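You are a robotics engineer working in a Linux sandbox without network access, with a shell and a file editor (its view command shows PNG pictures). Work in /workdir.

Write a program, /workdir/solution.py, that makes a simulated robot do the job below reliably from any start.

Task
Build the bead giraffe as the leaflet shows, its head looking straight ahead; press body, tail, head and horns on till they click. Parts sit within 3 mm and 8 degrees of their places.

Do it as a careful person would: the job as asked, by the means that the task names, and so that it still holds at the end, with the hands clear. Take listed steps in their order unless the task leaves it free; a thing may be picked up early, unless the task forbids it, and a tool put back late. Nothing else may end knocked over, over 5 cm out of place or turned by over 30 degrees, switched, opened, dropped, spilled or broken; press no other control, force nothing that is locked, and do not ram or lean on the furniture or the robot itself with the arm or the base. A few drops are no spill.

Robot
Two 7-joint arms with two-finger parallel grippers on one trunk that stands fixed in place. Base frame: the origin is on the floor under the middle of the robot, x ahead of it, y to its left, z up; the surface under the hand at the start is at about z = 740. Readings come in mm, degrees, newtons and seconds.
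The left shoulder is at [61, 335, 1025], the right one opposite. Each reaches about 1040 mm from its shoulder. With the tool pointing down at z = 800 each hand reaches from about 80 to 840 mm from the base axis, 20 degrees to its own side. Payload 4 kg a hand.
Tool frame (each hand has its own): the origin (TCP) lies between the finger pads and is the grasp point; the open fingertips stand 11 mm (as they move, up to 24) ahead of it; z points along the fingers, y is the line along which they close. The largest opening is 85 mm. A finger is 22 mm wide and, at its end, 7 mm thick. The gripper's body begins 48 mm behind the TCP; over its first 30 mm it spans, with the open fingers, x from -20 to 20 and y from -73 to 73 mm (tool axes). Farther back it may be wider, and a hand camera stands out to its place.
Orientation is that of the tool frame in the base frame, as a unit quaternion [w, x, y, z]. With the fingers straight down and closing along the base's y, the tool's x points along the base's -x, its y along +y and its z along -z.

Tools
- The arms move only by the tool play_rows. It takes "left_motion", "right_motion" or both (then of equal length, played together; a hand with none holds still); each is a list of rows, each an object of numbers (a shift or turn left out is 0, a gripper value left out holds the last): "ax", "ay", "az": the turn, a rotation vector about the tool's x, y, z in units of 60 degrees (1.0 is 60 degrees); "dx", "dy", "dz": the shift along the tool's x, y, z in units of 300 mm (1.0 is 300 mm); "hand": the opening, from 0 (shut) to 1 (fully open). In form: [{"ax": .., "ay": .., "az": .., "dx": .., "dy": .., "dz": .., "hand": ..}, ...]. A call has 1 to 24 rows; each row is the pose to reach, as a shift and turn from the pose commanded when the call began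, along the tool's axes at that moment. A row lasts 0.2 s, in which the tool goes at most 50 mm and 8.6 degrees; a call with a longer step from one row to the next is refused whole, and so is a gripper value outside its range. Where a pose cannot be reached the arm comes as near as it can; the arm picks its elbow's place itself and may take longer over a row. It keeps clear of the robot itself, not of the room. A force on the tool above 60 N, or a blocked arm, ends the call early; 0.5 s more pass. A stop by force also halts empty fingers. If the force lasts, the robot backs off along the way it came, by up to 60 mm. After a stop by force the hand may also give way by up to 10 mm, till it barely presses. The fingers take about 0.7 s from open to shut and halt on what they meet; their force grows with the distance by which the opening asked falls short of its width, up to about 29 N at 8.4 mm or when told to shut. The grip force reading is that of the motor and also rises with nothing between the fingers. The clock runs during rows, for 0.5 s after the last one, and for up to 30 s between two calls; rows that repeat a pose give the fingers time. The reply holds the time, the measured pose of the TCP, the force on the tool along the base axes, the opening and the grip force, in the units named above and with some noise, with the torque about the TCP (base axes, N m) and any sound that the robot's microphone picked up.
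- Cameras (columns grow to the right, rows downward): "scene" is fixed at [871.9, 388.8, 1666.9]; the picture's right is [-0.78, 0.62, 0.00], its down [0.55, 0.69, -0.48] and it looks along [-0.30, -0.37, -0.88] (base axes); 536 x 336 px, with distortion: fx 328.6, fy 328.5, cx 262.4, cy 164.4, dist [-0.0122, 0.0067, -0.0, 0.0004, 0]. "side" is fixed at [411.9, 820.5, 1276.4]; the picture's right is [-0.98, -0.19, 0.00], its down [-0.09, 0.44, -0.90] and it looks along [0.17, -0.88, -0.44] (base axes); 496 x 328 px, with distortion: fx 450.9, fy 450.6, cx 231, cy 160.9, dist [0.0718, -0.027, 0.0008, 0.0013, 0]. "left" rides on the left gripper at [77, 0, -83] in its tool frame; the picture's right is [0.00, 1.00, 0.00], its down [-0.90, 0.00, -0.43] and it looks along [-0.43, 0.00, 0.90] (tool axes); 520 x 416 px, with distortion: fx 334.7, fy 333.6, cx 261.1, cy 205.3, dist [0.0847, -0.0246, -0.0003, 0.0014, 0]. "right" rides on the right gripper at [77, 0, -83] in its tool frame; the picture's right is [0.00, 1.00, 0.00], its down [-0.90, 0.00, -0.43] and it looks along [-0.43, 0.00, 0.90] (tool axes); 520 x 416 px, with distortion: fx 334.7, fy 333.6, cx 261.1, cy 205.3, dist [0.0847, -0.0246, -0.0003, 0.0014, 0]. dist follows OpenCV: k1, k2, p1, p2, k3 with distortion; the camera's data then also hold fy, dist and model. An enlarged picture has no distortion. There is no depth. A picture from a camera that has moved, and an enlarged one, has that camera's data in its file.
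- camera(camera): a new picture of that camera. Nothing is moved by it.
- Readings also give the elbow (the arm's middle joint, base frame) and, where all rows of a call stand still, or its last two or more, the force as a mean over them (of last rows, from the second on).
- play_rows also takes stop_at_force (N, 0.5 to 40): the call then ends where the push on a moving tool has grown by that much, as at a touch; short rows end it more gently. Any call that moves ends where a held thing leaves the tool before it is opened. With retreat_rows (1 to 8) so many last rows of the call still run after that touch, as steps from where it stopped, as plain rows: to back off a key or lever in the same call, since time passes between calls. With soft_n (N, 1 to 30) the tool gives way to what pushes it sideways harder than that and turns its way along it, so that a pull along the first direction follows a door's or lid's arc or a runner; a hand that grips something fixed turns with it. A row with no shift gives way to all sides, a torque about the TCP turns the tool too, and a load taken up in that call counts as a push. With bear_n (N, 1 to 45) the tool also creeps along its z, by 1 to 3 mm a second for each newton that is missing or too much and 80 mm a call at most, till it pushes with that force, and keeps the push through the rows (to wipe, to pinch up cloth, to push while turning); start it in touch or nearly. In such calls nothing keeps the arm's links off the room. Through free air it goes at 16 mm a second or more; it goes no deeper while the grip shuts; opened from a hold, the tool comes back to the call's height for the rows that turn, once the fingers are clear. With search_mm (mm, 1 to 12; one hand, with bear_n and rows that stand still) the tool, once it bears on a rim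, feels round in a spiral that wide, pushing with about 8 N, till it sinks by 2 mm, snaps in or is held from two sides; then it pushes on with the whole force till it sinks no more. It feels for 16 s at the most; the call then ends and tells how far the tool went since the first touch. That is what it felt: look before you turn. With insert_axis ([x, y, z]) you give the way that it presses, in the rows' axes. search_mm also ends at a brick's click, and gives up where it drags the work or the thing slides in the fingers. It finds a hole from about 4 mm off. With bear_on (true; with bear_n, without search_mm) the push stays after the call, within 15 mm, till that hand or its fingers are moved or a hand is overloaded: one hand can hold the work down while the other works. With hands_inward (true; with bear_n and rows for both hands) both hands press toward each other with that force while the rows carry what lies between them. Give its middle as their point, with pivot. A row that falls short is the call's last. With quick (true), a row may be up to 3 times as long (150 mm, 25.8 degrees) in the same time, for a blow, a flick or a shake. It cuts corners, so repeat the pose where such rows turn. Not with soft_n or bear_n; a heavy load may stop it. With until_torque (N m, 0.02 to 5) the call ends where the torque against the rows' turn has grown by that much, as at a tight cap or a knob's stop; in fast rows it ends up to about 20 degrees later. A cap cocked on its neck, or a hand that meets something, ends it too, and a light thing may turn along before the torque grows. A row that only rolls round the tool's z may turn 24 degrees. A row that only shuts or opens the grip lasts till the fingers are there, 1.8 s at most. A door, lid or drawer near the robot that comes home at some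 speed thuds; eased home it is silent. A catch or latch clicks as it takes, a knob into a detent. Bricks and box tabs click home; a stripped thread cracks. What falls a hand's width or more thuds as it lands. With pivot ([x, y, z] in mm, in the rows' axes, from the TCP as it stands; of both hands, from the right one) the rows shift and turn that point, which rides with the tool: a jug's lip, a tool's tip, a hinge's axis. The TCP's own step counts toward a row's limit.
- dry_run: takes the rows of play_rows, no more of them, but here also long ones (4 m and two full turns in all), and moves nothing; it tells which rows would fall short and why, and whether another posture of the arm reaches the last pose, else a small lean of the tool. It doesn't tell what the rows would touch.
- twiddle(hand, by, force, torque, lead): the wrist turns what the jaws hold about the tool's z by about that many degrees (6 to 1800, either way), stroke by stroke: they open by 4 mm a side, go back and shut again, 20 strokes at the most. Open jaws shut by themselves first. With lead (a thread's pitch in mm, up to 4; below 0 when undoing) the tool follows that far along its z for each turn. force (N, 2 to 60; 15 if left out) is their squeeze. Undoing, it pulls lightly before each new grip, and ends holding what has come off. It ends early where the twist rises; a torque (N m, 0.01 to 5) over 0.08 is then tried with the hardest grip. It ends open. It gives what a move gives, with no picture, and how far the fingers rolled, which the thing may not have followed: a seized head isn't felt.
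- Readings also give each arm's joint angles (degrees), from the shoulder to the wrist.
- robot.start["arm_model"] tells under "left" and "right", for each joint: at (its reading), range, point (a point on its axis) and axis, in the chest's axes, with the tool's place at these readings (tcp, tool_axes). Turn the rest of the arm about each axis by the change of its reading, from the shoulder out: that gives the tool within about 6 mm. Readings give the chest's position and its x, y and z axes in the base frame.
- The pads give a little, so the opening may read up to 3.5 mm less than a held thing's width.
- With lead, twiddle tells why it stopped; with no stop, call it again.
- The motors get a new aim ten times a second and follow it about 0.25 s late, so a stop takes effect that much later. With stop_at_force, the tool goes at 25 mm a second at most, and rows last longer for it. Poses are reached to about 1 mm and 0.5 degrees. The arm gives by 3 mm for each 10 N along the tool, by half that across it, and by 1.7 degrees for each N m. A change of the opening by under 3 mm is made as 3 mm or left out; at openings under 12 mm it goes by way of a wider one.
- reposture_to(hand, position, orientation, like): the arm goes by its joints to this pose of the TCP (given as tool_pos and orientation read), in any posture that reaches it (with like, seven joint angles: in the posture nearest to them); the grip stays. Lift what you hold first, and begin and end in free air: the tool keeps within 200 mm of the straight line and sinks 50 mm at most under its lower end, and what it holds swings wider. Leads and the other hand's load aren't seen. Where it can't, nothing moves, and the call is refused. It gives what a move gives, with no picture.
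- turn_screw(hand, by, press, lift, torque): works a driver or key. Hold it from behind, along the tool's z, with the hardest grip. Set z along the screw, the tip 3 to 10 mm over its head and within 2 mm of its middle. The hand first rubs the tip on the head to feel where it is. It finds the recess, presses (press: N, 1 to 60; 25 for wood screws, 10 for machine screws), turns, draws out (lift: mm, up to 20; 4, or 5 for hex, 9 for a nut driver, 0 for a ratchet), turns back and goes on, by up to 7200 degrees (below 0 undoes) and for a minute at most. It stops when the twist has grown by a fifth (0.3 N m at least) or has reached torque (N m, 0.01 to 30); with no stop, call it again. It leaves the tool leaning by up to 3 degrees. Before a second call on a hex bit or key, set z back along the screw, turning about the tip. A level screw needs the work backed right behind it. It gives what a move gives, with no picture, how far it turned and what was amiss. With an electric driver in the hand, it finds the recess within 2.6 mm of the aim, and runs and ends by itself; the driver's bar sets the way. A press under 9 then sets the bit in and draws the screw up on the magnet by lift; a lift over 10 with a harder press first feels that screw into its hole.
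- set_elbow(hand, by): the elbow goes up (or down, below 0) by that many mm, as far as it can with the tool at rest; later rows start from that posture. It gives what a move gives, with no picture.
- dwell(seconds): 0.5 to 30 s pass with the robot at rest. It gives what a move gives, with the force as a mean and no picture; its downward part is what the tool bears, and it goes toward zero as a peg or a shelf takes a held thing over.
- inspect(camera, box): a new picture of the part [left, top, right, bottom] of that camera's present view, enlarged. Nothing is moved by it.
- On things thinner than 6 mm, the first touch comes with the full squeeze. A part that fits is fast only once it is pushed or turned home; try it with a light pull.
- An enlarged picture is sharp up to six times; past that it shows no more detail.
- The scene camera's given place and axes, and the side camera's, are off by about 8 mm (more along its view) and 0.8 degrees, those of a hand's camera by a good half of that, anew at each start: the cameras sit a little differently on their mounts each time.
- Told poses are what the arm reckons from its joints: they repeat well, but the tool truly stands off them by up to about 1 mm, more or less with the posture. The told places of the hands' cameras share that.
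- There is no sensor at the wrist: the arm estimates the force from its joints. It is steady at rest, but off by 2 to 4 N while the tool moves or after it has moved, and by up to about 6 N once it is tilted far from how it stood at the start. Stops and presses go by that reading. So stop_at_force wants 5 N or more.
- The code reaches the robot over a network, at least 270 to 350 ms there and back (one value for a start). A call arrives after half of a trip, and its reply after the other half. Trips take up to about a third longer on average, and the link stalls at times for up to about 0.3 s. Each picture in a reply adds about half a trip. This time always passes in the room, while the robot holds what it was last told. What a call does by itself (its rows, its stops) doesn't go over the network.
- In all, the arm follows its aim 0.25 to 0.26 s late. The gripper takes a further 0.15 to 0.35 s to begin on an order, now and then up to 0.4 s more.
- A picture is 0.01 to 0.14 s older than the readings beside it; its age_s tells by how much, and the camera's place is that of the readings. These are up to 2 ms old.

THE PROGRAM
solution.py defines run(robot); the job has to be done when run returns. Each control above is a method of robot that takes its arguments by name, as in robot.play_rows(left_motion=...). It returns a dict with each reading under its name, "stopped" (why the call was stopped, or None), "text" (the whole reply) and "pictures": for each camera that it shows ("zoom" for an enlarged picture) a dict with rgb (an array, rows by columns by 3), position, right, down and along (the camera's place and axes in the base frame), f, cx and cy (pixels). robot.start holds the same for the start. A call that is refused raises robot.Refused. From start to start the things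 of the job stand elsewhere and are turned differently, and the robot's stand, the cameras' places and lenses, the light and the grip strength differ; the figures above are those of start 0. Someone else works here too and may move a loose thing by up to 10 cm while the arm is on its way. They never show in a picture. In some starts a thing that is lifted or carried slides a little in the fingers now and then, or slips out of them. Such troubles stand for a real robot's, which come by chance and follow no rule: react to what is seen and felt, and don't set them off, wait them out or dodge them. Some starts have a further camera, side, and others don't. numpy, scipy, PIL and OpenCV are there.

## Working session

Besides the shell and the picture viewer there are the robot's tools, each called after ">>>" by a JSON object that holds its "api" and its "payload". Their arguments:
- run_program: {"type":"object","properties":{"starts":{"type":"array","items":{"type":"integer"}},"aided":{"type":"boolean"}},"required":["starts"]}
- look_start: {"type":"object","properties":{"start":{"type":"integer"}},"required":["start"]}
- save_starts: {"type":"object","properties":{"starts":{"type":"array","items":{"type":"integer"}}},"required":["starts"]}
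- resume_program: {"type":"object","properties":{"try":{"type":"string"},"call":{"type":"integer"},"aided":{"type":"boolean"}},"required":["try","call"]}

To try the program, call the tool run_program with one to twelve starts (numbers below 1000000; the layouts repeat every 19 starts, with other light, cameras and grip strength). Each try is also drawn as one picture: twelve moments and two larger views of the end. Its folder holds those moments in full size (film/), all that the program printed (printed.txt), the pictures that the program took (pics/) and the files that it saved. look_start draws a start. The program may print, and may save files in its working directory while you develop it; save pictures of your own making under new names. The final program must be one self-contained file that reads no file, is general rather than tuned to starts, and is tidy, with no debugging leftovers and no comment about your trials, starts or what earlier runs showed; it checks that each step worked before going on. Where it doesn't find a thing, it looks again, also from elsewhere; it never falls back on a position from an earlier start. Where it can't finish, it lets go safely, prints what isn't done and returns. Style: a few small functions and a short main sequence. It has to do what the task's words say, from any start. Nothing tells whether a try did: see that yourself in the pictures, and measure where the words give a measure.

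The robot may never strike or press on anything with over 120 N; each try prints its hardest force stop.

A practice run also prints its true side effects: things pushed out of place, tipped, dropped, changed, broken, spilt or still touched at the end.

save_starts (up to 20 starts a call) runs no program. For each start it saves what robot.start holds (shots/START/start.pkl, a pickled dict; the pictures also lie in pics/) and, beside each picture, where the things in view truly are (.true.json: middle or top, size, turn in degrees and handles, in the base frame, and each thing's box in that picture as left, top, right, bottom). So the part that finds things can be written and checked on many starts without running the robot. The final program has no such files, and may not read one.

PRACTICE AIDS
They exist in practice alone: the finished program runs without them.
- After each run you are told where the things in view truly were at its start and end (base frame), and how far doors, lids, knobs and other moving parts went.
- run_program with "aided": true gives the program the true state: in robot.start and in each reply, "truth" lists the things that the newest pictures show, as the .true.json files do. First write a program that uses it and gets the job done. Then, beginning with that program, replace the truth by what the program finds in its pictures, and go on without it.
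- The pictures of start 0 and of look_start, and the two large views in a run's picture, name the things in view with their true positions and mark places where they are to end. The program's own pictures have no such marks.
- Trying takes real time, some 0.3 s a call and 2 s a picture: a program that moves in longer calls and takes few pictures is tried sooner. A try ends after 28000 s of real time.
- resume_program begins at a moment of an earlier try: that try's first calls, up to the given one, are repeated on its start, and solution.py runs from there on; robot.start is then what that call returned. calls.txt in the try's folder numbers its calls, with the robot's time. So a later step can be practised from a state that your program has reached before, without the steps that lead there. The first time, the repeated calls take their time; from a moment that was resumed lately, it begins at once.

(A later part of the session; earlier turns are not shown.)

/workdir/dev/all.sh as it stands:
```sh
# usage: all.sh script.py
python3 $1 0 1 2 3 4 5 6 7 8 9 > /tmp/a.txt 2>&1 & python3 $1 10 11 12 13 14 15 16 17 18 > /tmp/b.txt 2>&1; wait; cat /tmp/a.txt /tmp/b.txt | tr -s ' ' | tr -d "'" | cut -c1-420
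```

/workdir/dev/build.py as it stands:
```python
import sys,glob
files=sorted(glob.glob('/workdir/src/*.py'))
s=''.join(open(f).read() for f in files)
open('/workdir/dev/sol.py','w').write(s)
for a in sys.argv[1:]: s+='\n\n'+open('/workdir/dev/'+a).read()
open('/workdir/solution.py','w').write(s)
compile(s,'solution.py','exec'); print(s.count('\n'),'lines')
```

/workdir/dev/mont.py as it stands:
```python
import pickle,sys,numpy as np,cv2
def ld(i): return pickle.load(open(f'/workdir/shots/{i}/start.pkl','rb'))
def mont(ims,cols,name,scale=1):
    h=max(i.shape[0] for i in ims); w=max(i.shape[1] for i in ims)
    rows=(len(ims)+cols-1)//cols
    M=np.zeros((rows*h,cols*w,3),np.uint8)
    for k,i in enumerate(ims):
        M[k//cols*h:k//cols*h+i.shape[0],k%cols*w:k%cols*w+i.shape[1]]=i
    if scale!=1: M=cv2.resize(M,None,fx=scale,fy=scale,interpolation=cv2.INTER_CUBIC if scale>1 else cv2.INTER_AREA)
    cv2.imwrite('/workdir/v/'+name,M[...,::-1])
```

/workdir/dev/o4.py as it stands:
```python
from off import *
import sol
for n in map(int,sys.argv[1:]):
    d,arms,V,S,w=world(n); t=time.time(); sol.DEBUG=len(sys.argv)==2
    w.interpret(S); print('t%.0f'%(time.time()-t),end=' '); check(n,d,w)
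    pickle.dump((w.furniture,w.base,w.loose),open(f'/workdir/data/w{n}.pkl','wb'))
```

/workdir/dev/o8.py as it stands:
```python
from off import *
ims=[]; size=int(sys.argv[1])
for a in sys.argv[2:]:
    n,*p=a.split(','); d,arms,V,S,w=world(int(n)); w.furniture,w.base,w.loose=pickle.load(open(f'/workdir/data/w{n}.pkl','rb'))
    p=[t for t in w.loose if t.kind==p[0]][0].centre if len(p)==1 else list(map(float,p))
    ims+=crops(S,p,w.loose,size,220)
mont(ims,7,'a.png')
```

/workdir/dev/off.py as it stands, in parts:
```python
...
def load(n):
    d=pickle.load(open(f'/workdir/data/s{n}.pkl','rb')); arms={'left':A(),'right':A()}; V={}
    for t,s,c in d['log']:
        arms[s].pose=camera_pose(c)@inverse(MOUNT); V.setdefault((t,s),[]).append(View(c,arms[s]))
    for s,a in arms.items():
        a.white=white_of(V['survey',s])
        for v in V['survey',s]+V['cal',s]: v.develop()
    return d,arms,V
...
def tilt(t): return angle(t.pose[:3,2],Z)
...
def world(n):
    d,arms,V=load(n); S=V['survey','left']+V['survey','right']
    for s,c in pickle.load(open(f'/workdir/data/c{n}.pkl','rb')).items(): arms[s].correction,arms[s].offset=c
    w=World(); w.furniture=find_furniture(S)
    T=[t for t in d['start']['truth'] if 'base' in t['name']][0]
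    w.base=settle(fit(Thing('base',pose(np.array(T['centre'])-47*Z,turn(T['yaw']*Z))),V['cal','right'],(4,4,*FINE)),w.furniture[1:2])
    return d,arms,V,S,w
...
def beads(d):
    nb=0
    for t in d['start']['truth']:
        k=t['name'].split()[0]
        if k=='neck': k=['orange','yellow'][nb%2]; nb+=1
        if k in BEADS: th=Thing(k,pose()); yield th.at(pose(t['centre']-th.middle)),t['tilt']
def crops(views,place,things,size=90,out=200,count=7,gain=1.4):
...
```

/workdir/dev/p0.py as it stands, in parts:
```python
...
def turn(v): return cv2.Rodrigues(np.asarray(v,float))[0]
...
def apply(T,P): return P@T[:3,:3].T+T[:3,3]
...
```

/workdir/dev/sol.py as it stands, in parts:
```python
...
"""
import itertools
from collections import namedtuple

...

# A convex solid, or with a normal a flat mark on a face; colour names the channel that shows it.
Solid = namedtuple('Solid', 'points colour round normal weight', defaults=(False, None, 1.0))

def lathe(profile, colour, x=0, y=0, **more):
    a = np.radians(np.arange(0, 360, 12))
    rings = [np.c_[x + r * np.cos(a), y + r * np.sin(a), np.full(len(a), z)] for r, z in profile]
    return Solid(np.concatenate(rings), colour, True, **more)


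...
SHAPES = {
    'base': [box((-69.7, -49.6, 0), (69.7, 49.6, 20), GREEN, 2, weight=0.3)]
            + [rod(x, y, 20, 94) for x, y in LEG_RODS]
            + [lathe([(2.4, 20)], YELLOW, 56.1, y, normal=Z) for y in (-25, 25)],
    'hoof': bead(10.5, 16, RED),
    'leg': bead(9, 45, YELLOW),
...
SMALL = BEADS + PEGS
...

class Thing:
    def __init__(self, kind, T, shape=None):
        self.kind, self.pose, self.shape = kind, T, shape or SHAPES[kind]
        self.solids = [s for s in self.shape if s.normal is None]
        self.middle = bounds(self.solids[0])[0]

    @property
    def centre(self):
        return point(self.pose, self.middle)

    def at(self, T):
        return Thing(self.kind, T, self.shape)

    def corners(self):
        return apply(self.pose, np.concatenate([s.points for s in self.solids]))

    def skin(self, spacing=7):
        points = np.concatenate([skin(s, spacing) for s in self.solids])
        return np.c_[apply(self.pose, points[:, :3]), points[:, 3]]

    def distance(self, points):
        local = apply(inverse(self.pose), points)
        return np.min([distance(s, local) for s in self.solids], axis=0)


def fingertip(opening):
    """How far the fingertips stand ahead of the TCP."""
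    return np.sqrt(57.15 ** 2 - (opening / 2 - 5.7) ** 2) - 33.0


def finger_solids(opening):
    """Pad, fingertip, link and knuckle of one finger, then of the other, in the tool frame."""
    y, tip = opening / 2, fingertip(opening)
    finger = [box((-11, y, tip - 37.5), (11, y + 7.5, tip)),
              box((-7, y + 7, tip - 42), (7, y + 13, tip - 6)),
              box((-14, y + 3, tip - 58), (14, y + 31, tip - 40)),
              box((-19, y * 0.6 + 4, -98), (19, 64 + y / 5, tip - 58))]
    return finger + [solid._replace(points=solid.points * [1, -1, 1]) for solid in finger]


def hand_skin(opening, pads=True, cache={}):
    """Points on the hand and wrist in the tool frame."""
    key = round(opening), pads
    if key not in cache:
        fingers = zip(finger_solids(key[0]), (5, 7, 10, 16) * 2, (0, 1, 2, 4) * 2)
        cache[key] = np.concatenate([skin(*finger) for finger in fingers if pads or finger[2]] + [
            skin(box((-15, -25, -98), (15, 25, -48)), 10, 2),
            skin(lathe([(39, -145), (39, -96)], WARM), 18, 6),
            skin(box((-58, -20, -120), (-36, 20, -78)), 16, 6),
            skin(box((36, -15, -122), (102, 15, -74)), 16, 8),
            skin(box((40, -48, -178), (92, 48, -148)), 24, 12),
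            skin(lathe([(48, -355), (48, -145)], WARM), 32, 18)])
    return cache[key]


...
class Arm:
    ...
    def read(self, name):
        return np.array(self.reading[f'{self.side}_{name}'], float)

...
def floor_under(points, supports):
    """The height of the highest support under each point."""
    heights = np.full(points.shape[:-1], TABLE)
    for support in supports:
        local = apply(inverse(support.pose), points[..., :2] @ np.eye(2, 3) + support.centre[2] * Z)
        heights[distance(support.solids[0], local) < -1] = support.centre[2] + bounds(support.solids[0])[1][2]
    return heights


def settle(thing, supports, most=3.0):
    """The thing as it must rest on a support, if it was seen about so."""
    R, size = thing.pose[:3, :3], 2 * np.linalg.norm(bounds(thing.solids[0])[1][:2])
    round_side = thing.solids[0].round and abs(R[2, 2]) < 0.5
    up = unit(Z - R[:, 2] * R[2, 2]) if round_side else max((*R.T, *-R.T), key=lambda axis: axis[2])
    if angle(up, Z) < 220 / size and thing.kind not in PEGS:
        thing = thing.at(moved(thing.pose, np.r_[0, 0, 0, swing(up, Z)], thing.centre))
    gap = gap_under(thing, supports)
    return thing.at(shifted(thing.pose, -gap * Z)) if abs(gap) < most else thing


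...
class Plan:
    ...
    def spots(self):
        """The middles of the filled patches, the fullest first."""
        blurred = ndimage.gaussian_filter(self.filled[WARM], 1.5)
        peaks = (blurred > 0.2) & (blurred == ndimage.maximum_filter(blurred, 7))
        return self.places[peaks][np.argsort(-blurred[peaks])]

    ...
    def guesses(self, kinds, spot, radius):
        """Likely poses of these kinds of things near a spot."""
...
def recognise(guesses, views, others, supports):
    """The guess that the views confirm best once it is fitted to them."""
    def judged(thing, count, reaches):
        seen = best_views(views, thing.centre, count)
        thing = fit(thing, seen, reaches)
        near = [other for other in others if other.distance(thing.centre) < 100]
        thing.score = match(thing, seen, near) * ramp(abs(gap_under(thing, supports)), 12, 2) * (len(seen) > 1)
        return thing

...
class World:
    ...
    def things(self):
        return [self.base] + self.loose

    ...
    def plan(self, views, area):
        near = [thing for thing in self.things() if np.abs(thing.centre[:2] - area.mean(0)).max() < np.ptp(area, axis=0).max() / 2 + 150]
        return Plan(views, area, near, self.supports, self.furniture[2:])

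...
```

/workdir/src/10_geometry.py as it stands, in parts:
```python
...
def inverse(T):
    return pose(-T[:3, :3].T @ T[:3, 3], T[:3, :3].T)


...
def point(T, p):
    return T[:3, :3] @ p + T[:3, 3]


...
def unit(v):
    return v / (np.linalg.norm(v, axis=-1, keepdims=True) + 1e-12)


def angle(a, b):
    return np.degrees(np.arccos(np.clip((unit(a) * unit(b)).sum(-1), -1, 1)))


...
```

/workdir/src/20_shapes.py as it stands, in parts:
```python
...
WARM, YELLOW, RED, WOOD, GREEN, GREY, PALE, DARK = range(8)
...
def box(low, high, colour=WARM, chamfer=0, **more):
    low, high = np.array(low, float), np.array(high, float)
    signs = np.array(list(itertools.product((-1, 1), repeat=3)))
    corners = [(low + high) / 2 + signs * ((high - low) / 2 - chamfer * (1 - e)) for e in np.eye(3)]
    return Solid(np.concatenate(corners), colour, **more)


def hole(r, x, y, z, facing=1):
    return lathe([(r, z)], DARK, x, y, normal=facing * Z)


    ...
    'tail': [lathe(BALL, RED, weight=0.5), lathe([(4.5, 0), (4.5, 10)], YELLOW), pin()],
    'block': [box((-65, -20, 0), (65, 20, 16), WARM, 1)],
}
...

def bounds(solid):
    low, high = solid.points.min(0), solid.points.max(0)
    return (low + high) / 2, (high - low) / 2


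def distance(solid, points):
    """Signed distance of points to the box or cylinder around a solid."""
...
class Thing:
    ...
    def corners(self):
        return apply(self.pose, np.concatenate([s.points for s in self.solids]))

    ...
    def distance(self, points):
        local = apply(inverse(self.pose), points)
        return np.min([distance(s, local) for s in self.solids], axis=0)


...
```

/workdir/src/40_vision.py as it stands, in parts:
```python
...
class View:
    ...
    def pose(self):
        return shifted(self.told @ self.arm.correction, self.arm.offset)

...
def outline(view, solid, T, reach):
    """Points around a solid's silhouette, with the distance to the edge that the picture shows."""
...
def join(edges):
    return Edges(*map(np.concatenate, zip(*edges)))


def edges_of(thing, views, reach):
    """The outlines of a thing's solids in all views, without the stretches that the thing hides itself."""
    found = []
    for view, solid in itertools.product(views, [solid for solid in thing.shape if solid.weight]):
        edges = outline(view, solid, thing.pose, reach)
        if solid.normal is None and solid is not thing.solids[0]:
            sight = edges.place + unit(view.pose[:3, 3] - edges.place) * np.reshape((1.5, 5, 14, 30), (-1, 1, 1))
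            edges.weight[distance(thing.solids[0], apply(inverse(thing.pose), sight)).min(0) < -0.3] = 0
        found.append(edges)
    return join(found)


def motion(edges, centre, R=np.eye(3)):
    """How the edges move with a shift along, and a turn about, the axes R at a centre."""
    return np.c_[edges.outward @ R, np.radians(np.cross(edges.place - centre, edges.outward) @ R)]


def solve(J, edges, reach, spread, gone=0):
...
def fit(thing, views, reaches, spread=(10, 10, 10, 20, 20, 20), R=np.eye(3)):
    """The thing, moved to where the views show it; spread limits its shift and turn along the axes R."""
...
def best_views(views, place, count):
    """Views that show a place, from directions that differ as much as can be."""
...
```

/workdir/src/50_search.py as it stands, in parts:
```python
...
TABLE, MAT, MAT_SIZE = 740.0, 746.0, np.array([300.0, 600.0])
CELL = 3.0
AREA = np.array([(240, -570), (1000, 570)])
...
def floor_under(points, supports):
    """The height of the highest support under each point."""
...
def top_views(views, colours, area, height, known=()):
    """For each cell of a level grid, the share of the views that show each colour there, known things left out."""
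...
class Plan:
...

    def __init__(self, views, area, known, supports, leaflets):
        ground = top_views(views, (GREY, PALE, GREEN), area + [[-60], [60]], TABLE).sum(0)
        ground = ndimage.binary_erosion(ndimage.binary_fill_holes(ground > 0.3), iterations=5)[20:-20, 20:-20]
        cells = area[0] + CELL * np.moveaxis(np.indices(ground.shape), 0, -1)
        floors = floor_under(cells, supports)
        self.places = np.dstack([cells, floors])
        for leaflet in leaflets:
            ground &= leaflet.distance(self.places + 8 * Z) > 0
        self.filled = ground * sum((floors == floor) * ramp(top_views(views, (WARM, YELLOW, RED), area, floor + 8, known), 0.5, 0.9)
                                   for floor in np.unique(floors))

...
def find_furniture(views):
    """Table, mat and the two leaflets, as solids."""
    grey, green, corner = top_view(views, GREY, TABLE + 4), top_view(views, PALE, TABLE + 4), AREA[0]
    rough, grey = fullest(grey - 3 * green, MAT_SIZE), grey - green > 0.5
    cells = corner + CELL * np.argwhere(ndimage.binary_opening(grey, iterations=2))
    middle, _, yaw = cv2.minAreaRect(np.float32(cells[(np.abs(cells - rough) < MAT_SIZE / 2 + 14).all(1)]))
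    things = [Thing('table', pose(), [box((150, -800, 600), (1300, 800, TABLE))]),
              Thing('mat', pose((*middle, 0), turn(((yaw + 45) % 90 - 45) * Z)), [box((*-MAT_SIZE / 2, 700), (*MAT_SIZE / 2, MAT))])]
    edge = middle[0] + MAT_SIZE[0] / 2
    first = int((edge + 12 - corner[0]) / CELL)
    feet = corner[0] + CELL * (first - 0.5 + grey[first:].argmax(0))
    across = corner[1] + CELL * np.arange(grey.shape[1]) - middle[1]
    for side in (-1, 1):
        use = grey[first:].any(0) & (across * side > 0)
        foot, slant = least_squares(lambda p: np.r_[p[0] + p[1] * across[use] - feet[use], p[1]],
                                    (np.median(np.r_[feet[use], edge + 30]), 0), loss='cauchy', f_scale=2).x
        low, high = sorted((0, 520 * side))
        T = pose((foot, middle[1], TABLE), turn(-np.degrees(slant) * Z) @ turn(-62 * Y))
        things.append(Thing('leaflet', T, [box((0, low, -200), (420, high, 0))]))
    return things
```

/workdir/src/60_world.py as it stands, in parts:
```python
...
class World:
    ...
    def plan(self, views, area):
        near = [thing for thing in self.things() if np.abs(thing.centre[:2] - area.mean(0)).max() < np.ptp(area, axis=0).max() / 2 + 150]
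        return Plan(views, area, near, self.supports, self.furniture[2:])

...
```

View /workdir/v/a.png

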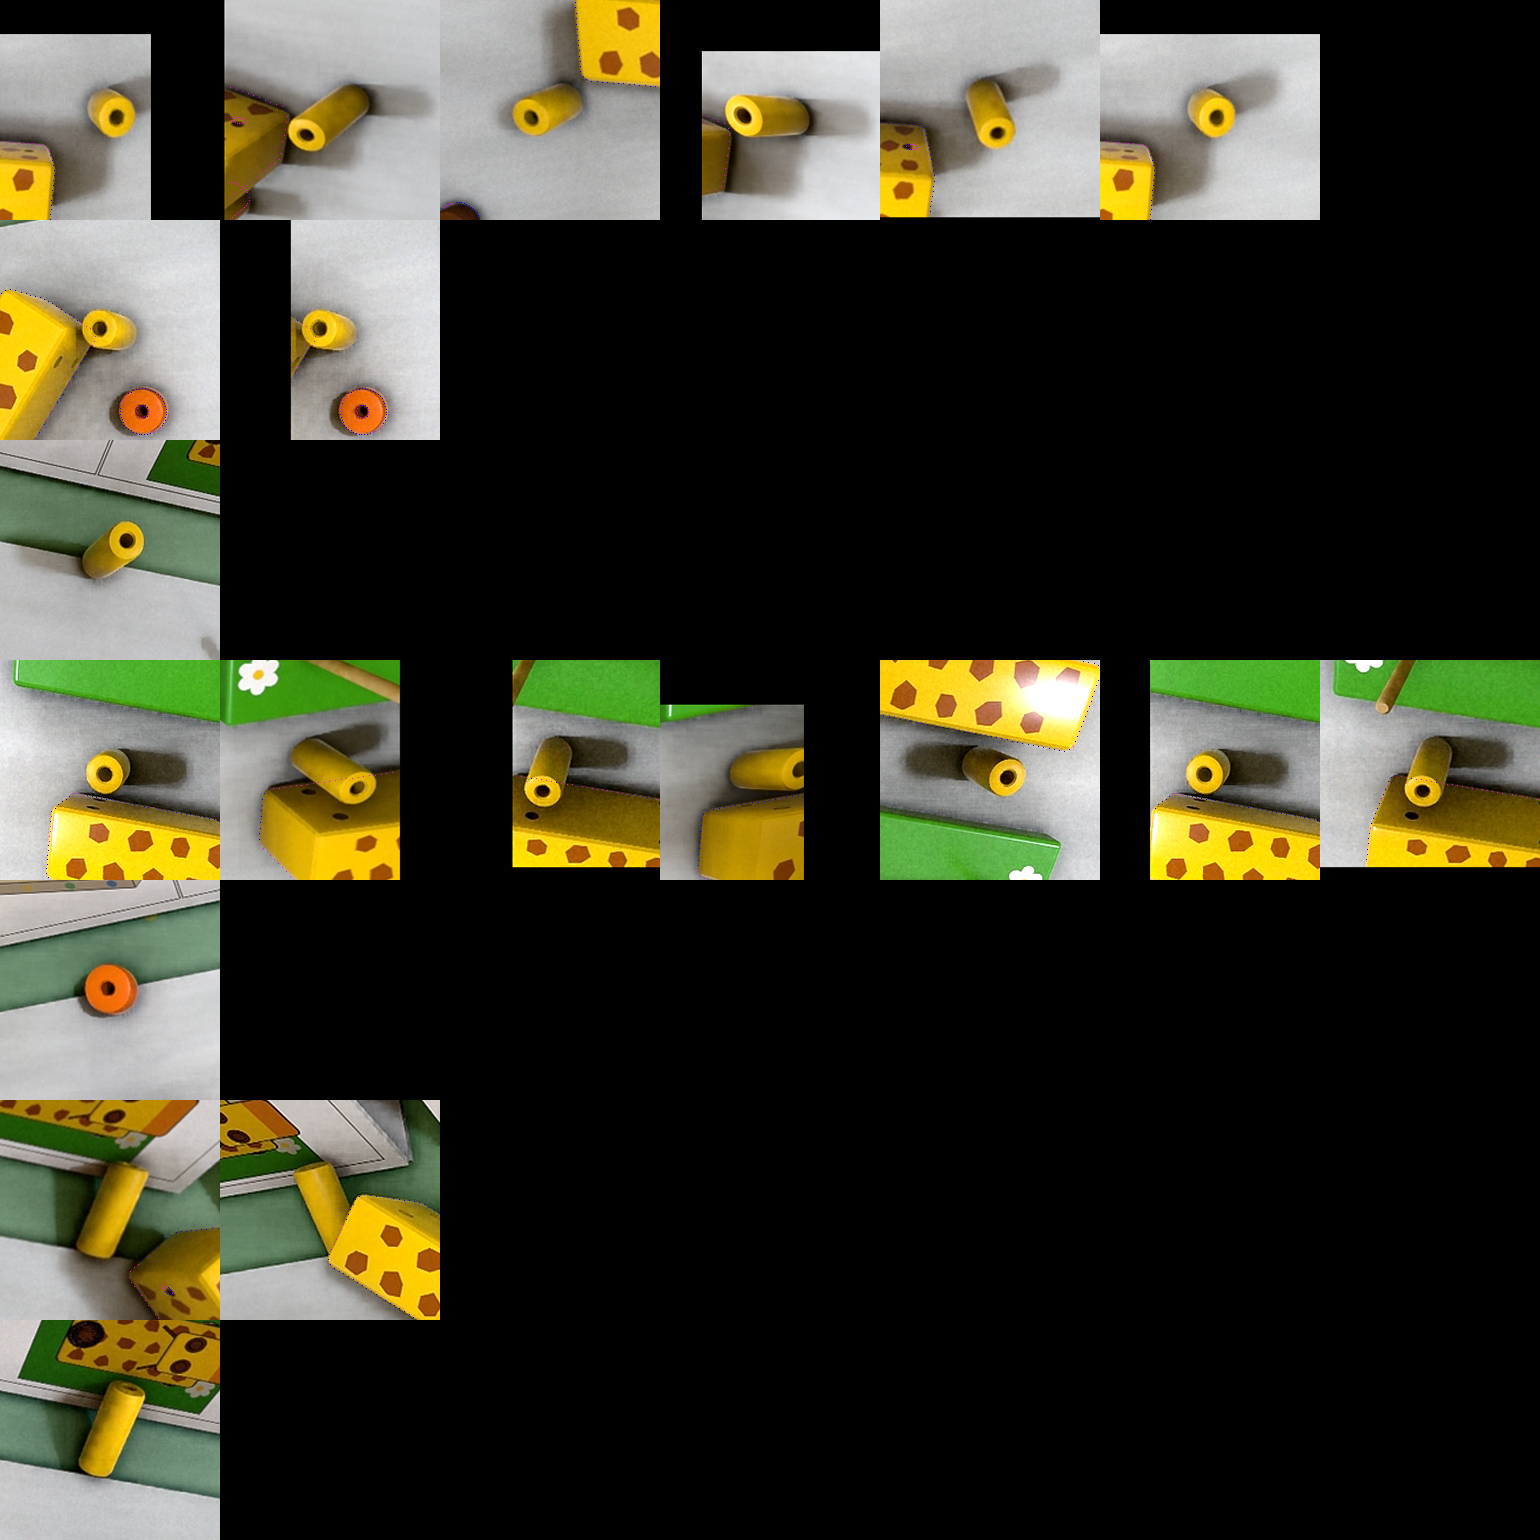

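```bash
cd /workdir/dev; cat > o9.py <<'E'
from off import *
for a in sys.argv[1:]:
    n,*p=a.split(','); d,arms,V,S,w=world(int(n)); w.furniture,w.base,w.loose=pickle.load(open(f'/workdir/data/w{n}.pkl','rb'))
    spot=np.array(list(map(float,p))); seen=best_views(S,spot,9)
    pl=w.plan(seen,spot[:2]+[[-48],[48]]); print(pl.spots()); print((pl.filled[:2,11:22,11:22]*9).astype(int).transpose(1,0,2).reshape(11,-1))
    G=pl.guesses(SMALL,spot,14)
    for g in G:
        r=recognise([g],S,w.things(),w.supports); print(g.kind,g.centre,round(tilt(g)),'->',r.centre,round(tilt(r)),round(r.score,2))
E
python3 o9.py 1,614,-64,754 | head -30; python3 o8.py 200 0,block 1,block 2,block 4,block 7,block 13,block 18,block
```

```text
[]
[[0 0 0 0 0 0 0 0 0 0 0 0 0 0 0 0 0 0 0 0 0 0]
 [0 0 0 0 0 0 0 0 0 0 0 0 0 0 0 0 0 0 0 0 0 0]
 [0 0 0 0 0 0 0 0 0 0 0 0 0 0 0 0 0 0 0 0 0 0]
 [0 0 0 0 0 0 0 0 0 0 0 0 0 0 0 0 0 0 0 0 0 0]
 [0 0 0 0 0 0 0 0 0 0 0 0 0 0 0 0 0 0 0 0 0 0]
 [0 0 0 0 0 0 0 0 0 0 0 0 0 0 0 0 0 0 0 0 0 0]
 [0 0 0 0 0 0 0 0 0 0 0 0 0 0 0 0 0 0 0 0 0 0]
 [0 0 0 0 0 0 0 0 0 0 0 0 0 0 0 0 0 0 0 0 0 0]
 [0 0 0 0 0 0 0 0 0 0 0 0 0 0 0 0 0 0 0 0 0 0]
 [0 0 0 0 0 0 0 0 0 0 0 0 0 0 0 0 0 0 0 0 0 0]
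 [0 0 0 0 0 0 0 0 0 0 0 0 0 0 0 0 0 0 0 0 0 0]]
```

View /workdir/v/a.png

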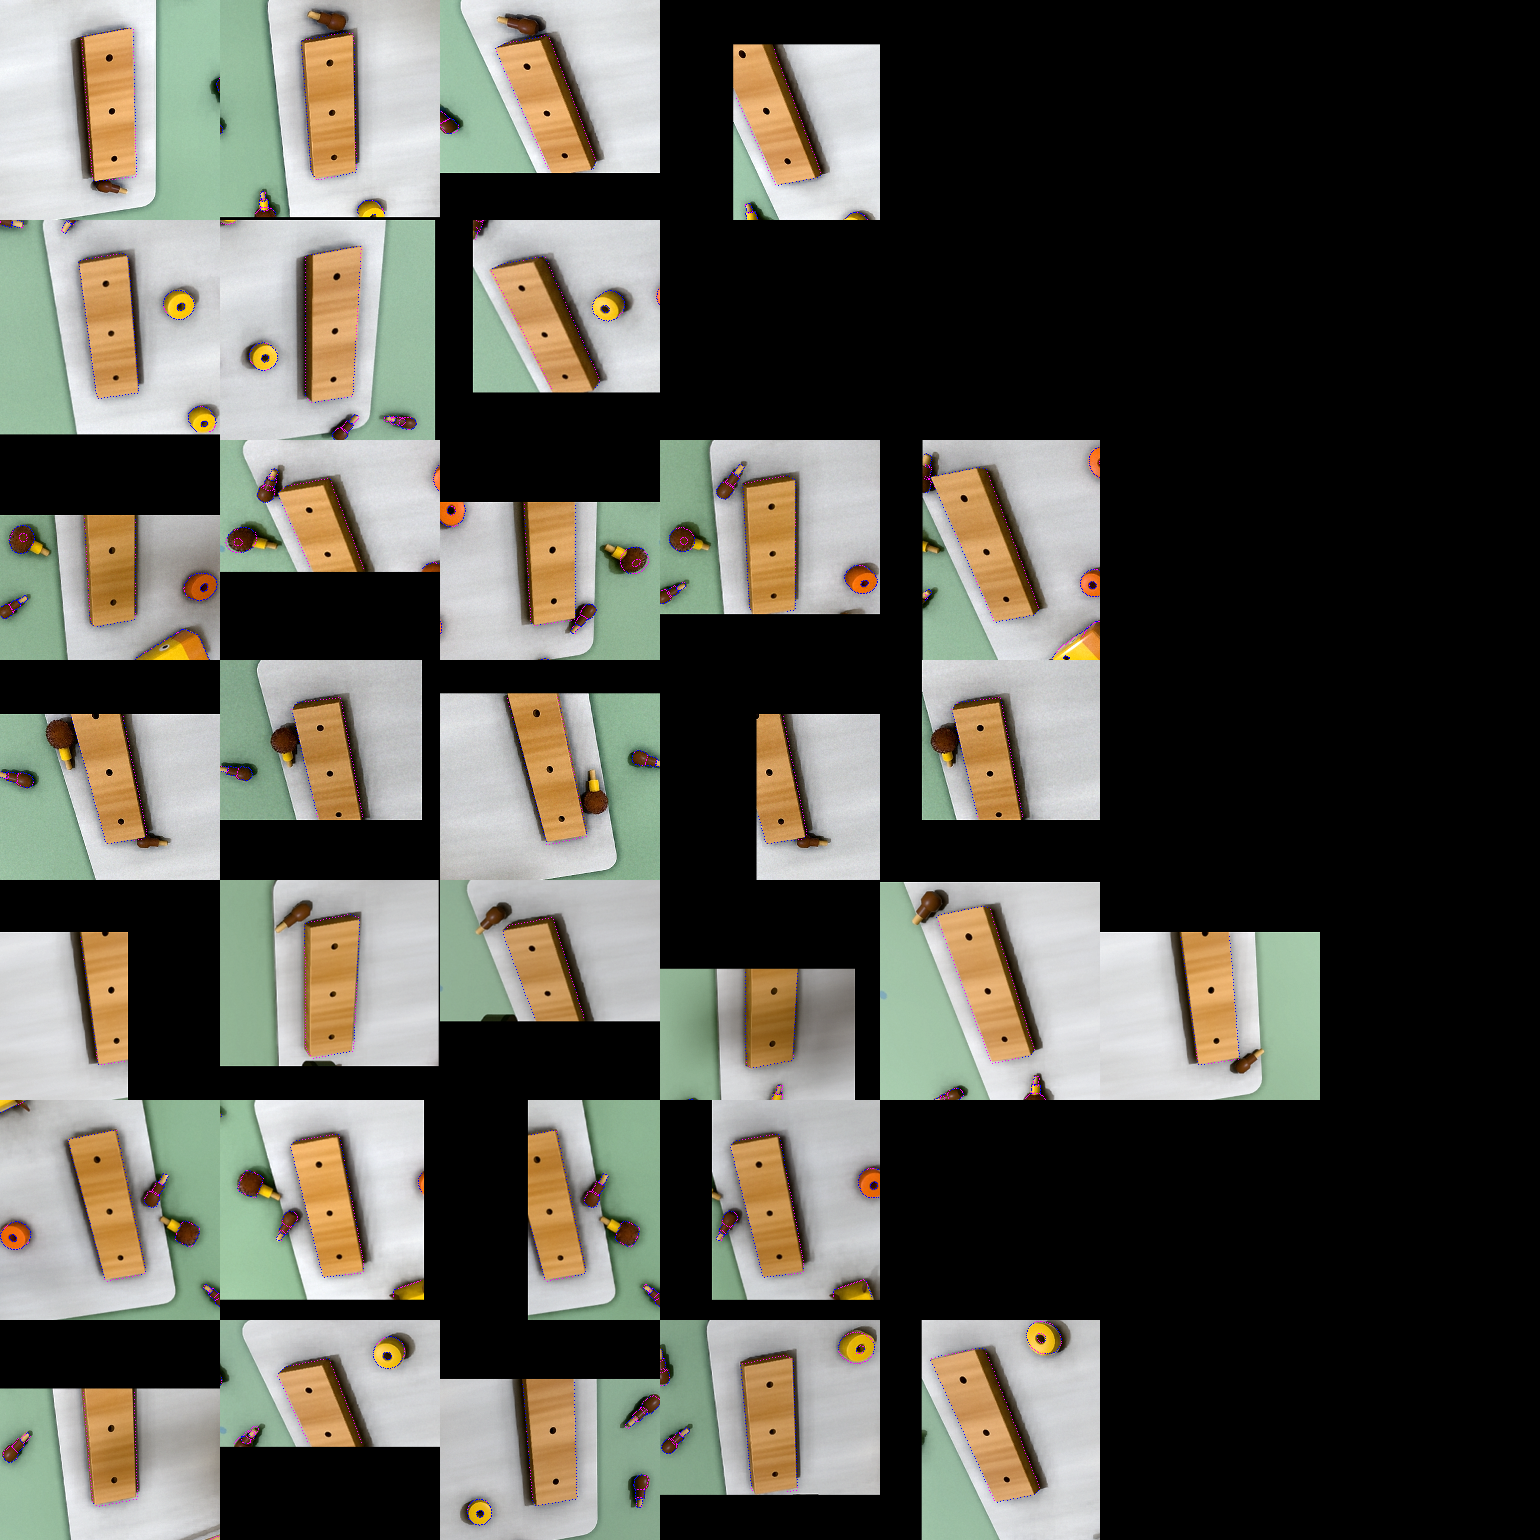

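```bash
cd /workdir; python3 - <<'E'
s=open('src/40_vision.py').read()
a=s.index('def edges_of('); b=s.index('def motion(')
s=s[:a]+'''def edges_of(thing, views, reach):
    """The outlines of a thing's solids in all views, without the stretches that its other solids hide or blur."""
    found, back = [], inverse(thing.pose)
    for view, solid in itertools.product(views, thing.shape):
        if solid.weight and (solid.normal is None or reach < 10):
            edges = outline(view, solid, thing.pose, reach)
            others = [other for other in thing.solids if other is not solid and bounds(other)[1].min() > 3.5]
            if solid.normal is None and others:
                depths = np.reshape((-6, -2, 1, 5, 14, 30), (-1, 1, 1))
                sight = apply(back, edges.place + 0.5 * edges.outward + depths * unit(view.pose[:3, 3] - edges.place))
                for other in others:
                    edges.weight[distance(other, sight[0 if other.colour == solid.colour else 2:]).min(0) < 0] = 0
            found.append(edges)
    return join(found)


'''+s[b:]
open('src/40_vision.py','w').write(s)

s=open('src/50_search.py').read()
a=s.index('        ground = top_views(views, (GREY'); b=s.index('        self.filled = ground')
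s=s[:a]+'''        cells = area[0] + CELL * np.moveaxis(np.indices(((area[1] - area[0]) / CELL).astype(int)), 0, -1)
        floors = floor_under(cells, supports)
        self.places = np.dstack([cells, floors])
        ground = furniture[0].distance(self.places - 50 * Z) < -12
        for leaflet in furniture[2:]:
            ground &= leaflet.distance(self.places + 8 * Z) > 0
'''+s[b:]
s=s.replace('known, supports, leaflets):','known, supports, furniture):')
a=s.index('    cells = corner + CELL * np.argwhere(ndimage.binary_opening(grey'); b=s.index('    edge = middle[0]')
s=s[:a]+'''    table, mat = (corner + CELL * np.argwhere(ndimage.binary_opening(mask, iterations=3)) for mask in (green > 0.7, grey))
    middle, _, yaw = cv2.minAreaRect(np.float32(mat[(np.abs(mat - rough) < MAT_SIZE / 2 + 14).all(1)]))
    things = [Thing('table', pose(), [box((*table.min(0), 600), (1300, table[:, 1].max(), TABLE))]),
              Thing('mat', pose((*middle, 0), turn(((yaw + 45) % 90 - 45) * Z)), [box((*-MAT_SIZE / 2, 700), (*MAT_SIZE / 2, MAT))])]
'''+s[b:]
open('src/50_search.py','w').write(s)
s=open('src/60_world.py').read()
s=s.replace('self.supports, self.furniture[2:])','self.supports, self.furniture)')
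open('src/60_world.py','w').write(s)
s=open('src/20_shapes.py').read()
s=s.replace("'block': [box((-65, -20, 0), (65, 20, 16), WARM, 1)],","'block': [box((-65, -20, 0), (65, 20, 16), WARM, 1, weight=0.3)] + [hole(2.9, x, 0, 16) for x in (-45, 0, 45)],")
s=s.replace('''def bounds(solid):
    low, high = solid.points.min(0), solid.points.max(0)
    return (low + high) / 2, (high - low) / 2
''','''def bounds(solid):
    low, high = solid.points.min(0), solid.points.max(0)
    return (low + high) / 2, (high - low) / 2
''')
open('src/20_shapes.py','w').write(s)
E
python3 dev/build.py; cd dev; cat > o10.py <<'E'
from off import *
ims=[]
for n in range(0,19,2):
    d,arms,V,S,w=world(n); print(n,w.furniture[0].corners().min(0),w.furniture[0].corners().max(0),w.furniture[1].centre)
    g=top_views(S,(WARM,PALE,GREY),AREA,TABLE); ims.append((np.moveaxis(g,0,-1)*255).astype(np.uint8))
mont(ims,4,'a.png')
E
python3 o10.py; sed -n 60,100p p0.py
```

```text
850 lines
0 [ 240. -570.  600.] [1300.  549.  740.] [610.5 -46.5 723. ]
2 [ 249. -570.  600.] [1300.  549.  740.] [661.5 -45.  723. ]
4 [ 243. -492.  600.] [1300.  567.  740.] [660.  103.5 723. ]
6 [ 297. -570.  600.] [1300.  549.  740.] [709.5 -46.5 723. ]
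8 [ 246. -570.  600.] [1300.  501.  740.] [660.  -94.5 723. ]
10 [ 297. -540.  600.] [1300.  567.  740.] [709.5  55.5 723. ]
12 [ 246. -570.  600.] [1300.  549.  740.] [658.5 -45.  723. ]
14 [ 240. -570.  600.] [1300.  501.  740.] [610.5 -94.5 723. ]
16 [ 240. -570.  600.] [1300.  567.  740.] [610.5   4.5 723. ]
18 [ 246. -570.  600.] [1300.  549.  740.] [660.  -46.5 723. ]
        G=np.c_[N,-(N*Q[:,:2]).sum(1)/Q[:,2]]@view.T[:3,:3].T
        out.append(np.c_[Y,G,off*Q[:,2]/view.f,st*ok*(st>.25),u,N,off])
    return np.concatenate(out)
def fit(shape,T,views,reaches=(8,8,5,5,3,3,1.5,1.5,1,1),step=1.5):
    mid=np.concatenate([s[0] for s in shape]); size=np.ptp(mid,axis=0).max()/2; mid=mid.mean(0)
    for reach in reaches:
        E=np.concatenate([edges(v,shape,T,reach,step) for v in views]); c=apply(T,mid)
        J=np.c_[E[:,3:6],np.cross(E[:,:3]-c,E[:,3:6])/size]; x=np.zeros(6)
        for _ in range(3):
            w=E[:,7]/(1+((E[:,6]-J@x)/(reach*.3))**2)
            x=np.linalg.solve(J.T@(J*w[:,None])+.3*np.eye(6),J.T@(w*E[:,6]))
        R=turn(x[3:]/size); T=pose(c+x[:3]-R@c,R)@T
    return T,np.mean(E[:,7]/(1+(E[:,6]/.4)**2))
def draw(view,shape,T,reach=1):
    im=np.clip(view.rgb*1.4,0,255).astype(np.uint8); E=edges(view,shape,T,reach,.7)
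    for e in E:
        u=np.round(e[8:10]).astype(int)
        if 0<=u[0]<520 and 0<=u[1]<416: cv2.circle(im,tuple(map(int,u)),1,(0,0,255) if e[7]>0 and abs(e[6])<.4 else (255,0,255),-1)
    return im
def small(x): return pose(x[:3],turn(np.asarray(x[3:])/100))
def measure(make,p0,T,views,iters=8,names=None,perview=False):
    """fit the shape's parameters and the pose together"""
    p=np.array(p0,float); Ts=[T]*len(views)
    for it in range(iters):
        reach=[3,3,2,2,1,1,1,1,1,1,1,1][it]
        if perview: Ts=[fit(make(*p),t,[v],(reach,)*2)[0] for t,v in zip(Ts,views)]
        else: T=fit(make(*p),T,views,(reach,)*2)[0]; Ts=[T]*len(views)
        rows=[]
        for v,t in zip(views,Ts):
            for k,s in enumerate(make(*p)):
                try: E=edges(v,[s],t,reach,.7)
                except ValueError: continue
                def sup(q): 
                    u,Q=v.project(apply(t,make(*q)[k][0])); return (E[:,10:12]@u.T).max(1)*Q[:,2].mean()/v.f
                s0=sup(p); D=np.stack([(sup(p+e*.02)-s0)/.02 for e in np.eye(len(p))],1)
                c=t[:3,3]; J=np.c_[E[:,3:6],np.cross(E[:,:3]-c,E[:,3:6])/30]
                if perview:
                    Z=np.zeros((len(E),6*len(views))); i=views.index(v); Z[:,6*i:6*i+6]=J; J=Z
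                rows.append(np.c_[E[:,6],E[:,7],D,J])
        A=np.concatenate(rows); w=A[:,1]/(1+(A[:,0]/(.25*reach))**2); J=A[:,2:]
        x=np.linalg.solve(J.T@(J*w[:,None])+1*np.eye(J.shape[1]),J.T@(w*A[:,0])); p+=x[:len(p)]
```

View /workdir/v/a.png

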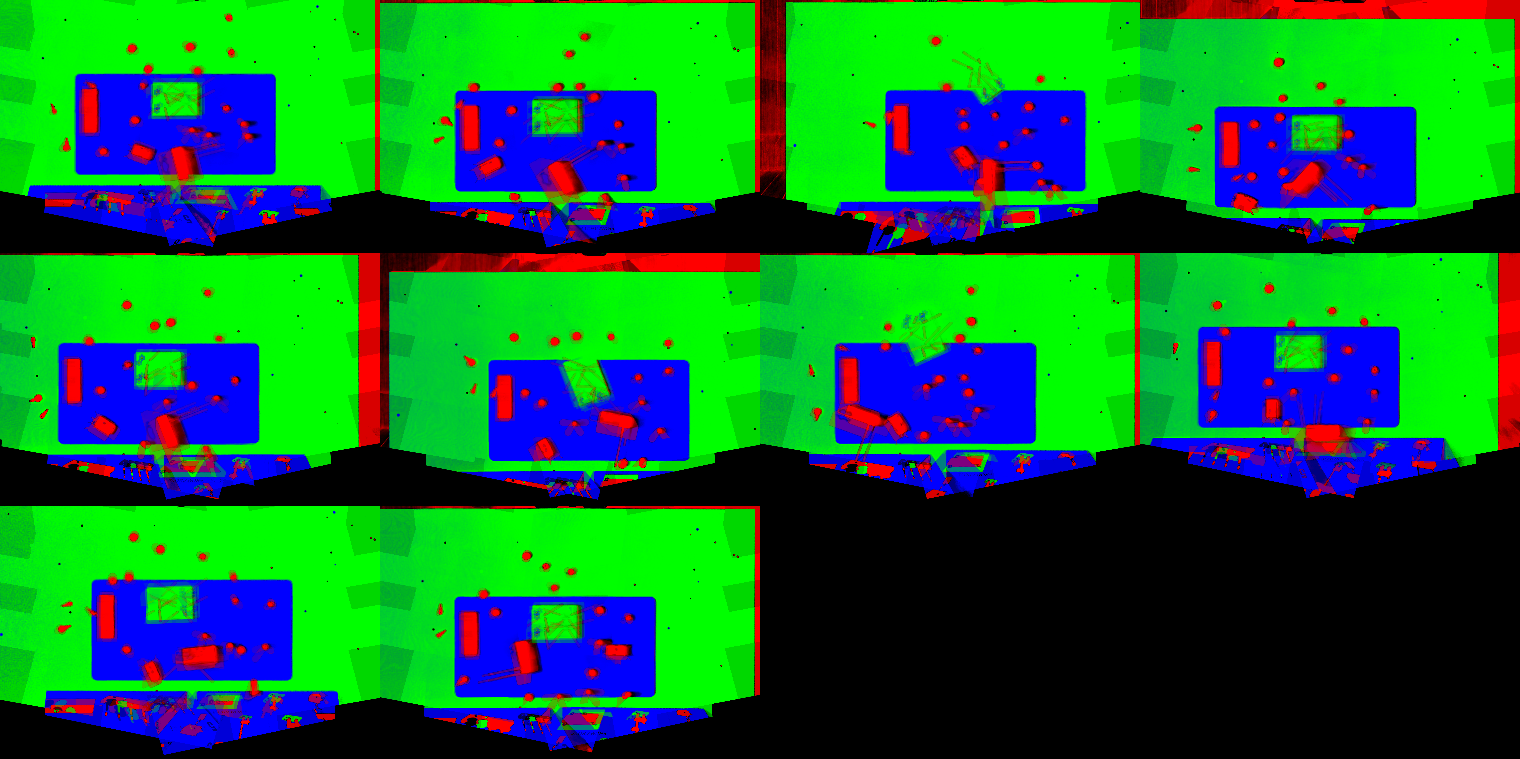

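```bash
cd /workdir/dev; cat > o11.py <<'E'
from off import *
def marks(t,S):
    out=[]
    for s in t.shape:
        if s.normal is None: continue
        m=Thing('m',t.pose,[s._replace(normal=None),s]); m.shape=[s]; seen=[v for v in best_views(S,m.centre,7) if angle(t.pose[:3,:3]@s.normal,v.pose[:3,3]-m.centre)<65]
        if len(seen)<2: continue
        f=fit(m,seen,(6,4,3,2,1.5),(5,5,.01,.01,.01,.01),t.pose[:3,:3]); out.append(point(inverse(t.pose),f.centre).round(1))
    return out
for n in (3,8,11,13,16,9):
    d,arms,V,S,w=world(n); w.furniture,w.base,w.loose=pickle.load(open(f'/workdir/data/w{n}.pkl','rb'))
    for t in w.loose:
        if t.kind in('block','body','head'): print(n,t.kind,*marks(Thing(t.kind,t.pose),S))
E
python3 o11.py
```

```text
Traceback (most recent call last):
  File "/workdir/dev/o11.py", line 13, in <module>
    if t.kind in('block','body','head'): print(n,t.kind,*marks(Thing(t.kind,t.pose),S))
                                                         ~~~~~^^^^^^^^^^^^^^^^^^^^^^^^
  File "/workdir/dev/o11.py", line 8, in marks
    f=fit(m,seen,(6,4,3,2,1.5),(5,5,.01,.01,.01,.01),t.pose[:3,:3]); out.append(point(inverse(t.pose),f.centre).round(1))
  File "/workdir/dev/sol.py", line 627, in fit
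    thing, gone = thing.at(moved(thing.pose, step, thing.centre, R)), gone + step
                  ~~~~~~~~^^^^^^^^^^^^^^^^^^^^^^^^^^^^^^^^^^^^^^^^^^
  File "/workdir/dev/sol.py", line 185, in at
    return Thing(self.kind, T, self.shape)
  File "/workdir/dev/sol.py", line 178, in __init__
    self.middle = bounds(self.solids[0])[0]
                         ~~~~~~~~~~~^^^
IndexError: list index out of range
```

```bash
cd /workdir; python3 - <<'E'
import re,glob
s=open('src/20_shapes.py').read()
a=s.index('# A convex solid'); b=s.index('def lathe(')
s=s[:a].rstrip()+'''


class Solid:
    """A convex solid, or with a normal a flat mark on a face; colour names the channel that shows it."""

    def __init__(self, points, colour, lathed=False, normal=None, weight=1.0):
        self.points, self.colour, self.lathed, self.normal, self.weight = points, colour, lathed, normal, weight
        self.middle, self.half = (points.max(0) + points.min(0)) / 2, np.ptp(points, axis=0) / 2

    def distance(self, points):
        """Signed distance of points to the box or cylinder around the solid."""
        q = np.abs(points - self.middle)
        if self.lathed:
            q = np.stack([np.hypot(q[..., 0], q[..., 1]), q[..., 2]], -1)
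        q = q - self.half[-q.shape[-1]:]
        return np.linalg.norm(np.maximum(q, 0), axis=-1) + np.minimum(q.max(-1), 0)

    def skin(self, spacing, pad=0.0):
        """Points on the surface, as rows of x, y, z and a safety pad."""
        axes = [np.linspace(-1, 1, int(2 * h / spacing) + 2) for h in self.half]
        grid = np.stack(np.meshgrid(*axes), -1).reshape(-1, 3)
        grid = grid[np.abs(grid).max(1) > 0.999]
        if self.lathed:
            grid[:, :2] = unit(grid[:, :2]) * np.abs(grid[:, :2]).max(1, keepdims=True)
        return np.c_[self.middle + grid * self.half, np.full(len(grid), pad)]


'''+s[b:]
a=s.index('def bounds('); b=s.index('def fingertip(')
s=s[:a]+'''class Thing:
    """Solids at a pose; the first of them is its bulk. The score tells how well pictures confirmed it."""

    def __init__(self, kind, T, shape=None):
        self.kind, self.pose, self.shape, self.score = kind, T, shape or SHAPES[kind], 0.0
        self.solids = [s for s in self.shape if s.normal is None]
        self.bulk = self.solids[0]

    @property
    def centre(self):
        return point(self.pose, self.bulk.middle)

    def at(self, T):
        thing = copy.copy(self)
        thing.pose = T
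        return thing

    def corners(self):
        return apply(self.pose, np.concatenate([s.points for s in self.solids]))

    def skin(self, spacing=7):
        points = np.concatenate([s.skin(spacing) for s in self.solids])
        return np.c_[apply(self.pose, points[:, :3]), points[:, 3]]

    def distance(self, points):
        local = apply(inverse(self.pose), points)
        return np.min([s.distance(local) for s in self.solids], axis=0)


'''+s[b:]
s=s.replace("[solid._replace(points=solid.points * [1, -1, 1]) for solid in finger]","[Solid(solid.points * [1, -1, 1], WARM) for solid in finger]")
a=s.index('        cache[key] = np.conc'); b=s.index('    return cache[key]')
s=s[:a]+'''        cache[key] = np.concatenate([solid.skin(spacing, pad) for solid, spacing, pad in fingers if pads or pad] + [
            box((-15, -25, -98), (15, 25, -48)).skin(10, 2),
            lathe([(39, -145), (39, -96)], WARM).skin(18, 6),
            box((-58, -20, -120), (-36, 20, -78)).skin(16, 6),
            box((36, -15, -122), (102, 15, -74)).skin(16, 8),
            box((40, -48, -178), (92, 48, -148)).skin(24, 12),
            lathe([(48, -355), (48, -145)], WARM).skin(32, 18)])
'''+s[b:]
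open('src/20_shapes.py','w').write(s)
for f in glob.glob('src/*.py')+['dev/off.py']:
    s=open(f).read()
    s=s.replace('import itertools\n','import copy\nimport itertools\n')
    s=re.sub(r'bounds\((\w+)\.solids\[0\]\)\[1\]',r'\1.bulk.half',s)
    s=s.replace('bounds(other)[1]','other.half').replace('distance(other, ','other.distance(').replace('distance(support.solids[0], ','support.bulk.distance(')
    s=s.replace('thing.solids[0].round','thing.bulk.lathed').replace('thing.solids[0].','thing.bulk.').replace('th.middle','th.bulk.middle')
    open(f,'w').write(s)
E
python3 dev/build.py; grep -n "bounds\|solids\[0\]" dev/sol.py; cd dev; sed -i "s/m=Thing('m',t.pose,\[s._replace(normal=None),s\]); m.shape=\[s\]/m=Thing('m',t.pose,[Solid(s.points,0)]); m.shape=[s]/" o11.py; time bash all.sh o4.py; python3 o11.py
```

```text
850 lines
176:        self.bulk = self.solids[0]
t21 0 err max 1.3 mean 0.6 [] | block(0.81,0) head(0.73,0) tail(0.77,80) horn(0.72,89) horn(0.71,89)
t18 1 err max 2.3 mean 1.4 [body tilt 90/90 s0.55] | block(0.69,2) head(0.69,0) horn(0.74,89) horn(0.65,90)
t28 2 err max 1.6 mean 1.1 [yellow tilt 7/0 s0.68] | block(0.77,0) head(0.69,0) hoof(0.46,17)[ 598. -378. 751.] horn(0.60,89) horn(0.67,90)
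t20 3 err max 1.2 mean 0.5 [body tilt 90/90 s0.60] | block(0.86,0) head(0.69,0) tail(0.81,98) horn(0.76,88) horn(0.72,77)
t19 4 err max 1.5 mean 1.0 [] | block(0.75,2) head(0.72,0) tail(0.66,79) horn(0.75,90) horn(0.66,89)
t20 5 err max 2.0 mean 0.8 [orange tilt 11/0 s0.68, orange tilt 9/0 s0.69, orange tilt 9/0 s0.68, body tilt 90/90 s0.56] | block(0.64,0) head(0.54,5) tail(0.66,98) horn(0.53,87) horn(0.57,90)
t21 6 err max 2.1 mean 1.0 [MISSING leg [859.0, 126.0, 768.0] 0, orange tilt 9/0 s0.61] | block(0.75,0) tail(0.70,78) horn(0.65,92) horn(0.58,88)
t27 7 err max 1.5 mean 0.6 [orange tilt 11/0 s0.56, body tilt 90/90 s0.60] | block(0.72,0) head(0.64,172) tail(0.61,78) horn(0.51,92) horn(0.54,92)
t20 8 err max 1.5 mean 0.8 [] | block(0.76,2) head(0.72,0) tail(0.76,77) horn(0.46,96)
t28 9 err max 1.1 mean 0.5 [] | block(0.76,0) head(0.64,0) horn(0.68,89) horn(0.61,88)
t19 10 err max 5.9 mean 1.2 [MISSING leg [858.0, 216.0, 768.0] 0, orange tilt 71/26 s0.53] | block(0.80,2) head(0.46,4) tail(0.71,78) horn(0.61,88) horn(0.70,91)
t19 11 err max 2.2 mean 1.1 [] | block(0.83,0) head(0.63,0) tail(0.69,79) horn(0.75,85) horn(0.71,90)
t21 12 err max 1.6 mean 1.2 [] | block(0.75,0) head(0.65,0) tail(0.64,82) horn(0.67,92) horn(0.71,89)
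t20 13 err max 0.8 mean 0.5 [hoof tilt 90/90 s0.59, body tilt 0/0 s0.57] | block(0.75,3) head(0.70,0) hoof(0.50,90)[ 534. -216. 750.] horn(0.72,91) horn(0.63,90)
t17 14 err max 1.7 mean 0.6 [body tilt 76/77 s0.52] | block(0.76,0) head(0.62,0) tail(0.63,79) horn(0.63,90)
t19 15 err max 1.7 mean 1.0 [body tilt 90/90 s0.58] | block(0.80,0) head(0.64,0) tail(0.73,80) horn(0.71,89) horn(0.68,89)
t23 16 err max 1.4 mean 0.7 [body tilt 0/0 s0.57] | block(0.84,0) head(0.65,0) tail(0.74,78) horn(0.69,89) horn(0.71,89)
t22 17 err max 1.5 mean 0.6 [MISSING leg [832.0, 102.0, 759.0] 56, body tilt 90/90 s0.57] | block(0.80,0) head(0.77,0) tail(0.75,79) horn(0.68,89) horn(0.74,89)
t20 18 err max 1.6 mean 1.0 [MISSING leg [801.0, 172.0, 768.0] 0, orange tilt 7/0 s0.75, MISSING orange [809.0, -127.0, 754.0] 0, yellow tilt 8/0 s0.73, body tilt 90/90 s0.49] | block(0.72,0) head(0.73,0) horn(0.67,90) horn(0.64,93)
3 body [-39.1   0.3  36. ]
3 block [-44.9  -0.2  16. ] [ 0.1 -0.  16. ] [45.  -0.1 16. ]
3 head [-13.1   9.9  28. ] [-13.1 -10.1  28. ]
8 body [-39.3   0.1  36. ]
8 block [-45.4   0.4  16. ] [-0.1  0.  16. ] [44.9  0.4 16. ]
8 head [-13.2  10.1  28. ] [-13.4  -9.9  28. ]
11 body
11 block [-45.1   0.1  16. ] [-0.  0. 16.] [45. -0. 16.]
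11 head [-13.2  10.2  28. ] [-13.1  -9.8  28. ]
13 body [-39.1   0.2  36. ]
13 block [-44.8   0.2  16. ] [ 0. -0. 16.] [44.9  0.  16. ]
13 head [-12.6  10.1  28. ] [-12.6  -9.9  28. ]
16 body [-38.9   0.2  36. ]
16 block [-44.9   0.   16. ] [-0. -0. 16.] [45.1  0.1 16. ]
16 head [-13.3   9.9  28. ] [-12.9 -10.   28. ]
9 body
9 block [-45.    0.2  16. ] [-0.   0.2 16. ] [44.9  0.2 16. ]
9 head [-12.9   9.8  28. ] [-12.7 -10.2  28. ]
real	3m56.003s
user	7m4.763s
sys	0m2.651s
```

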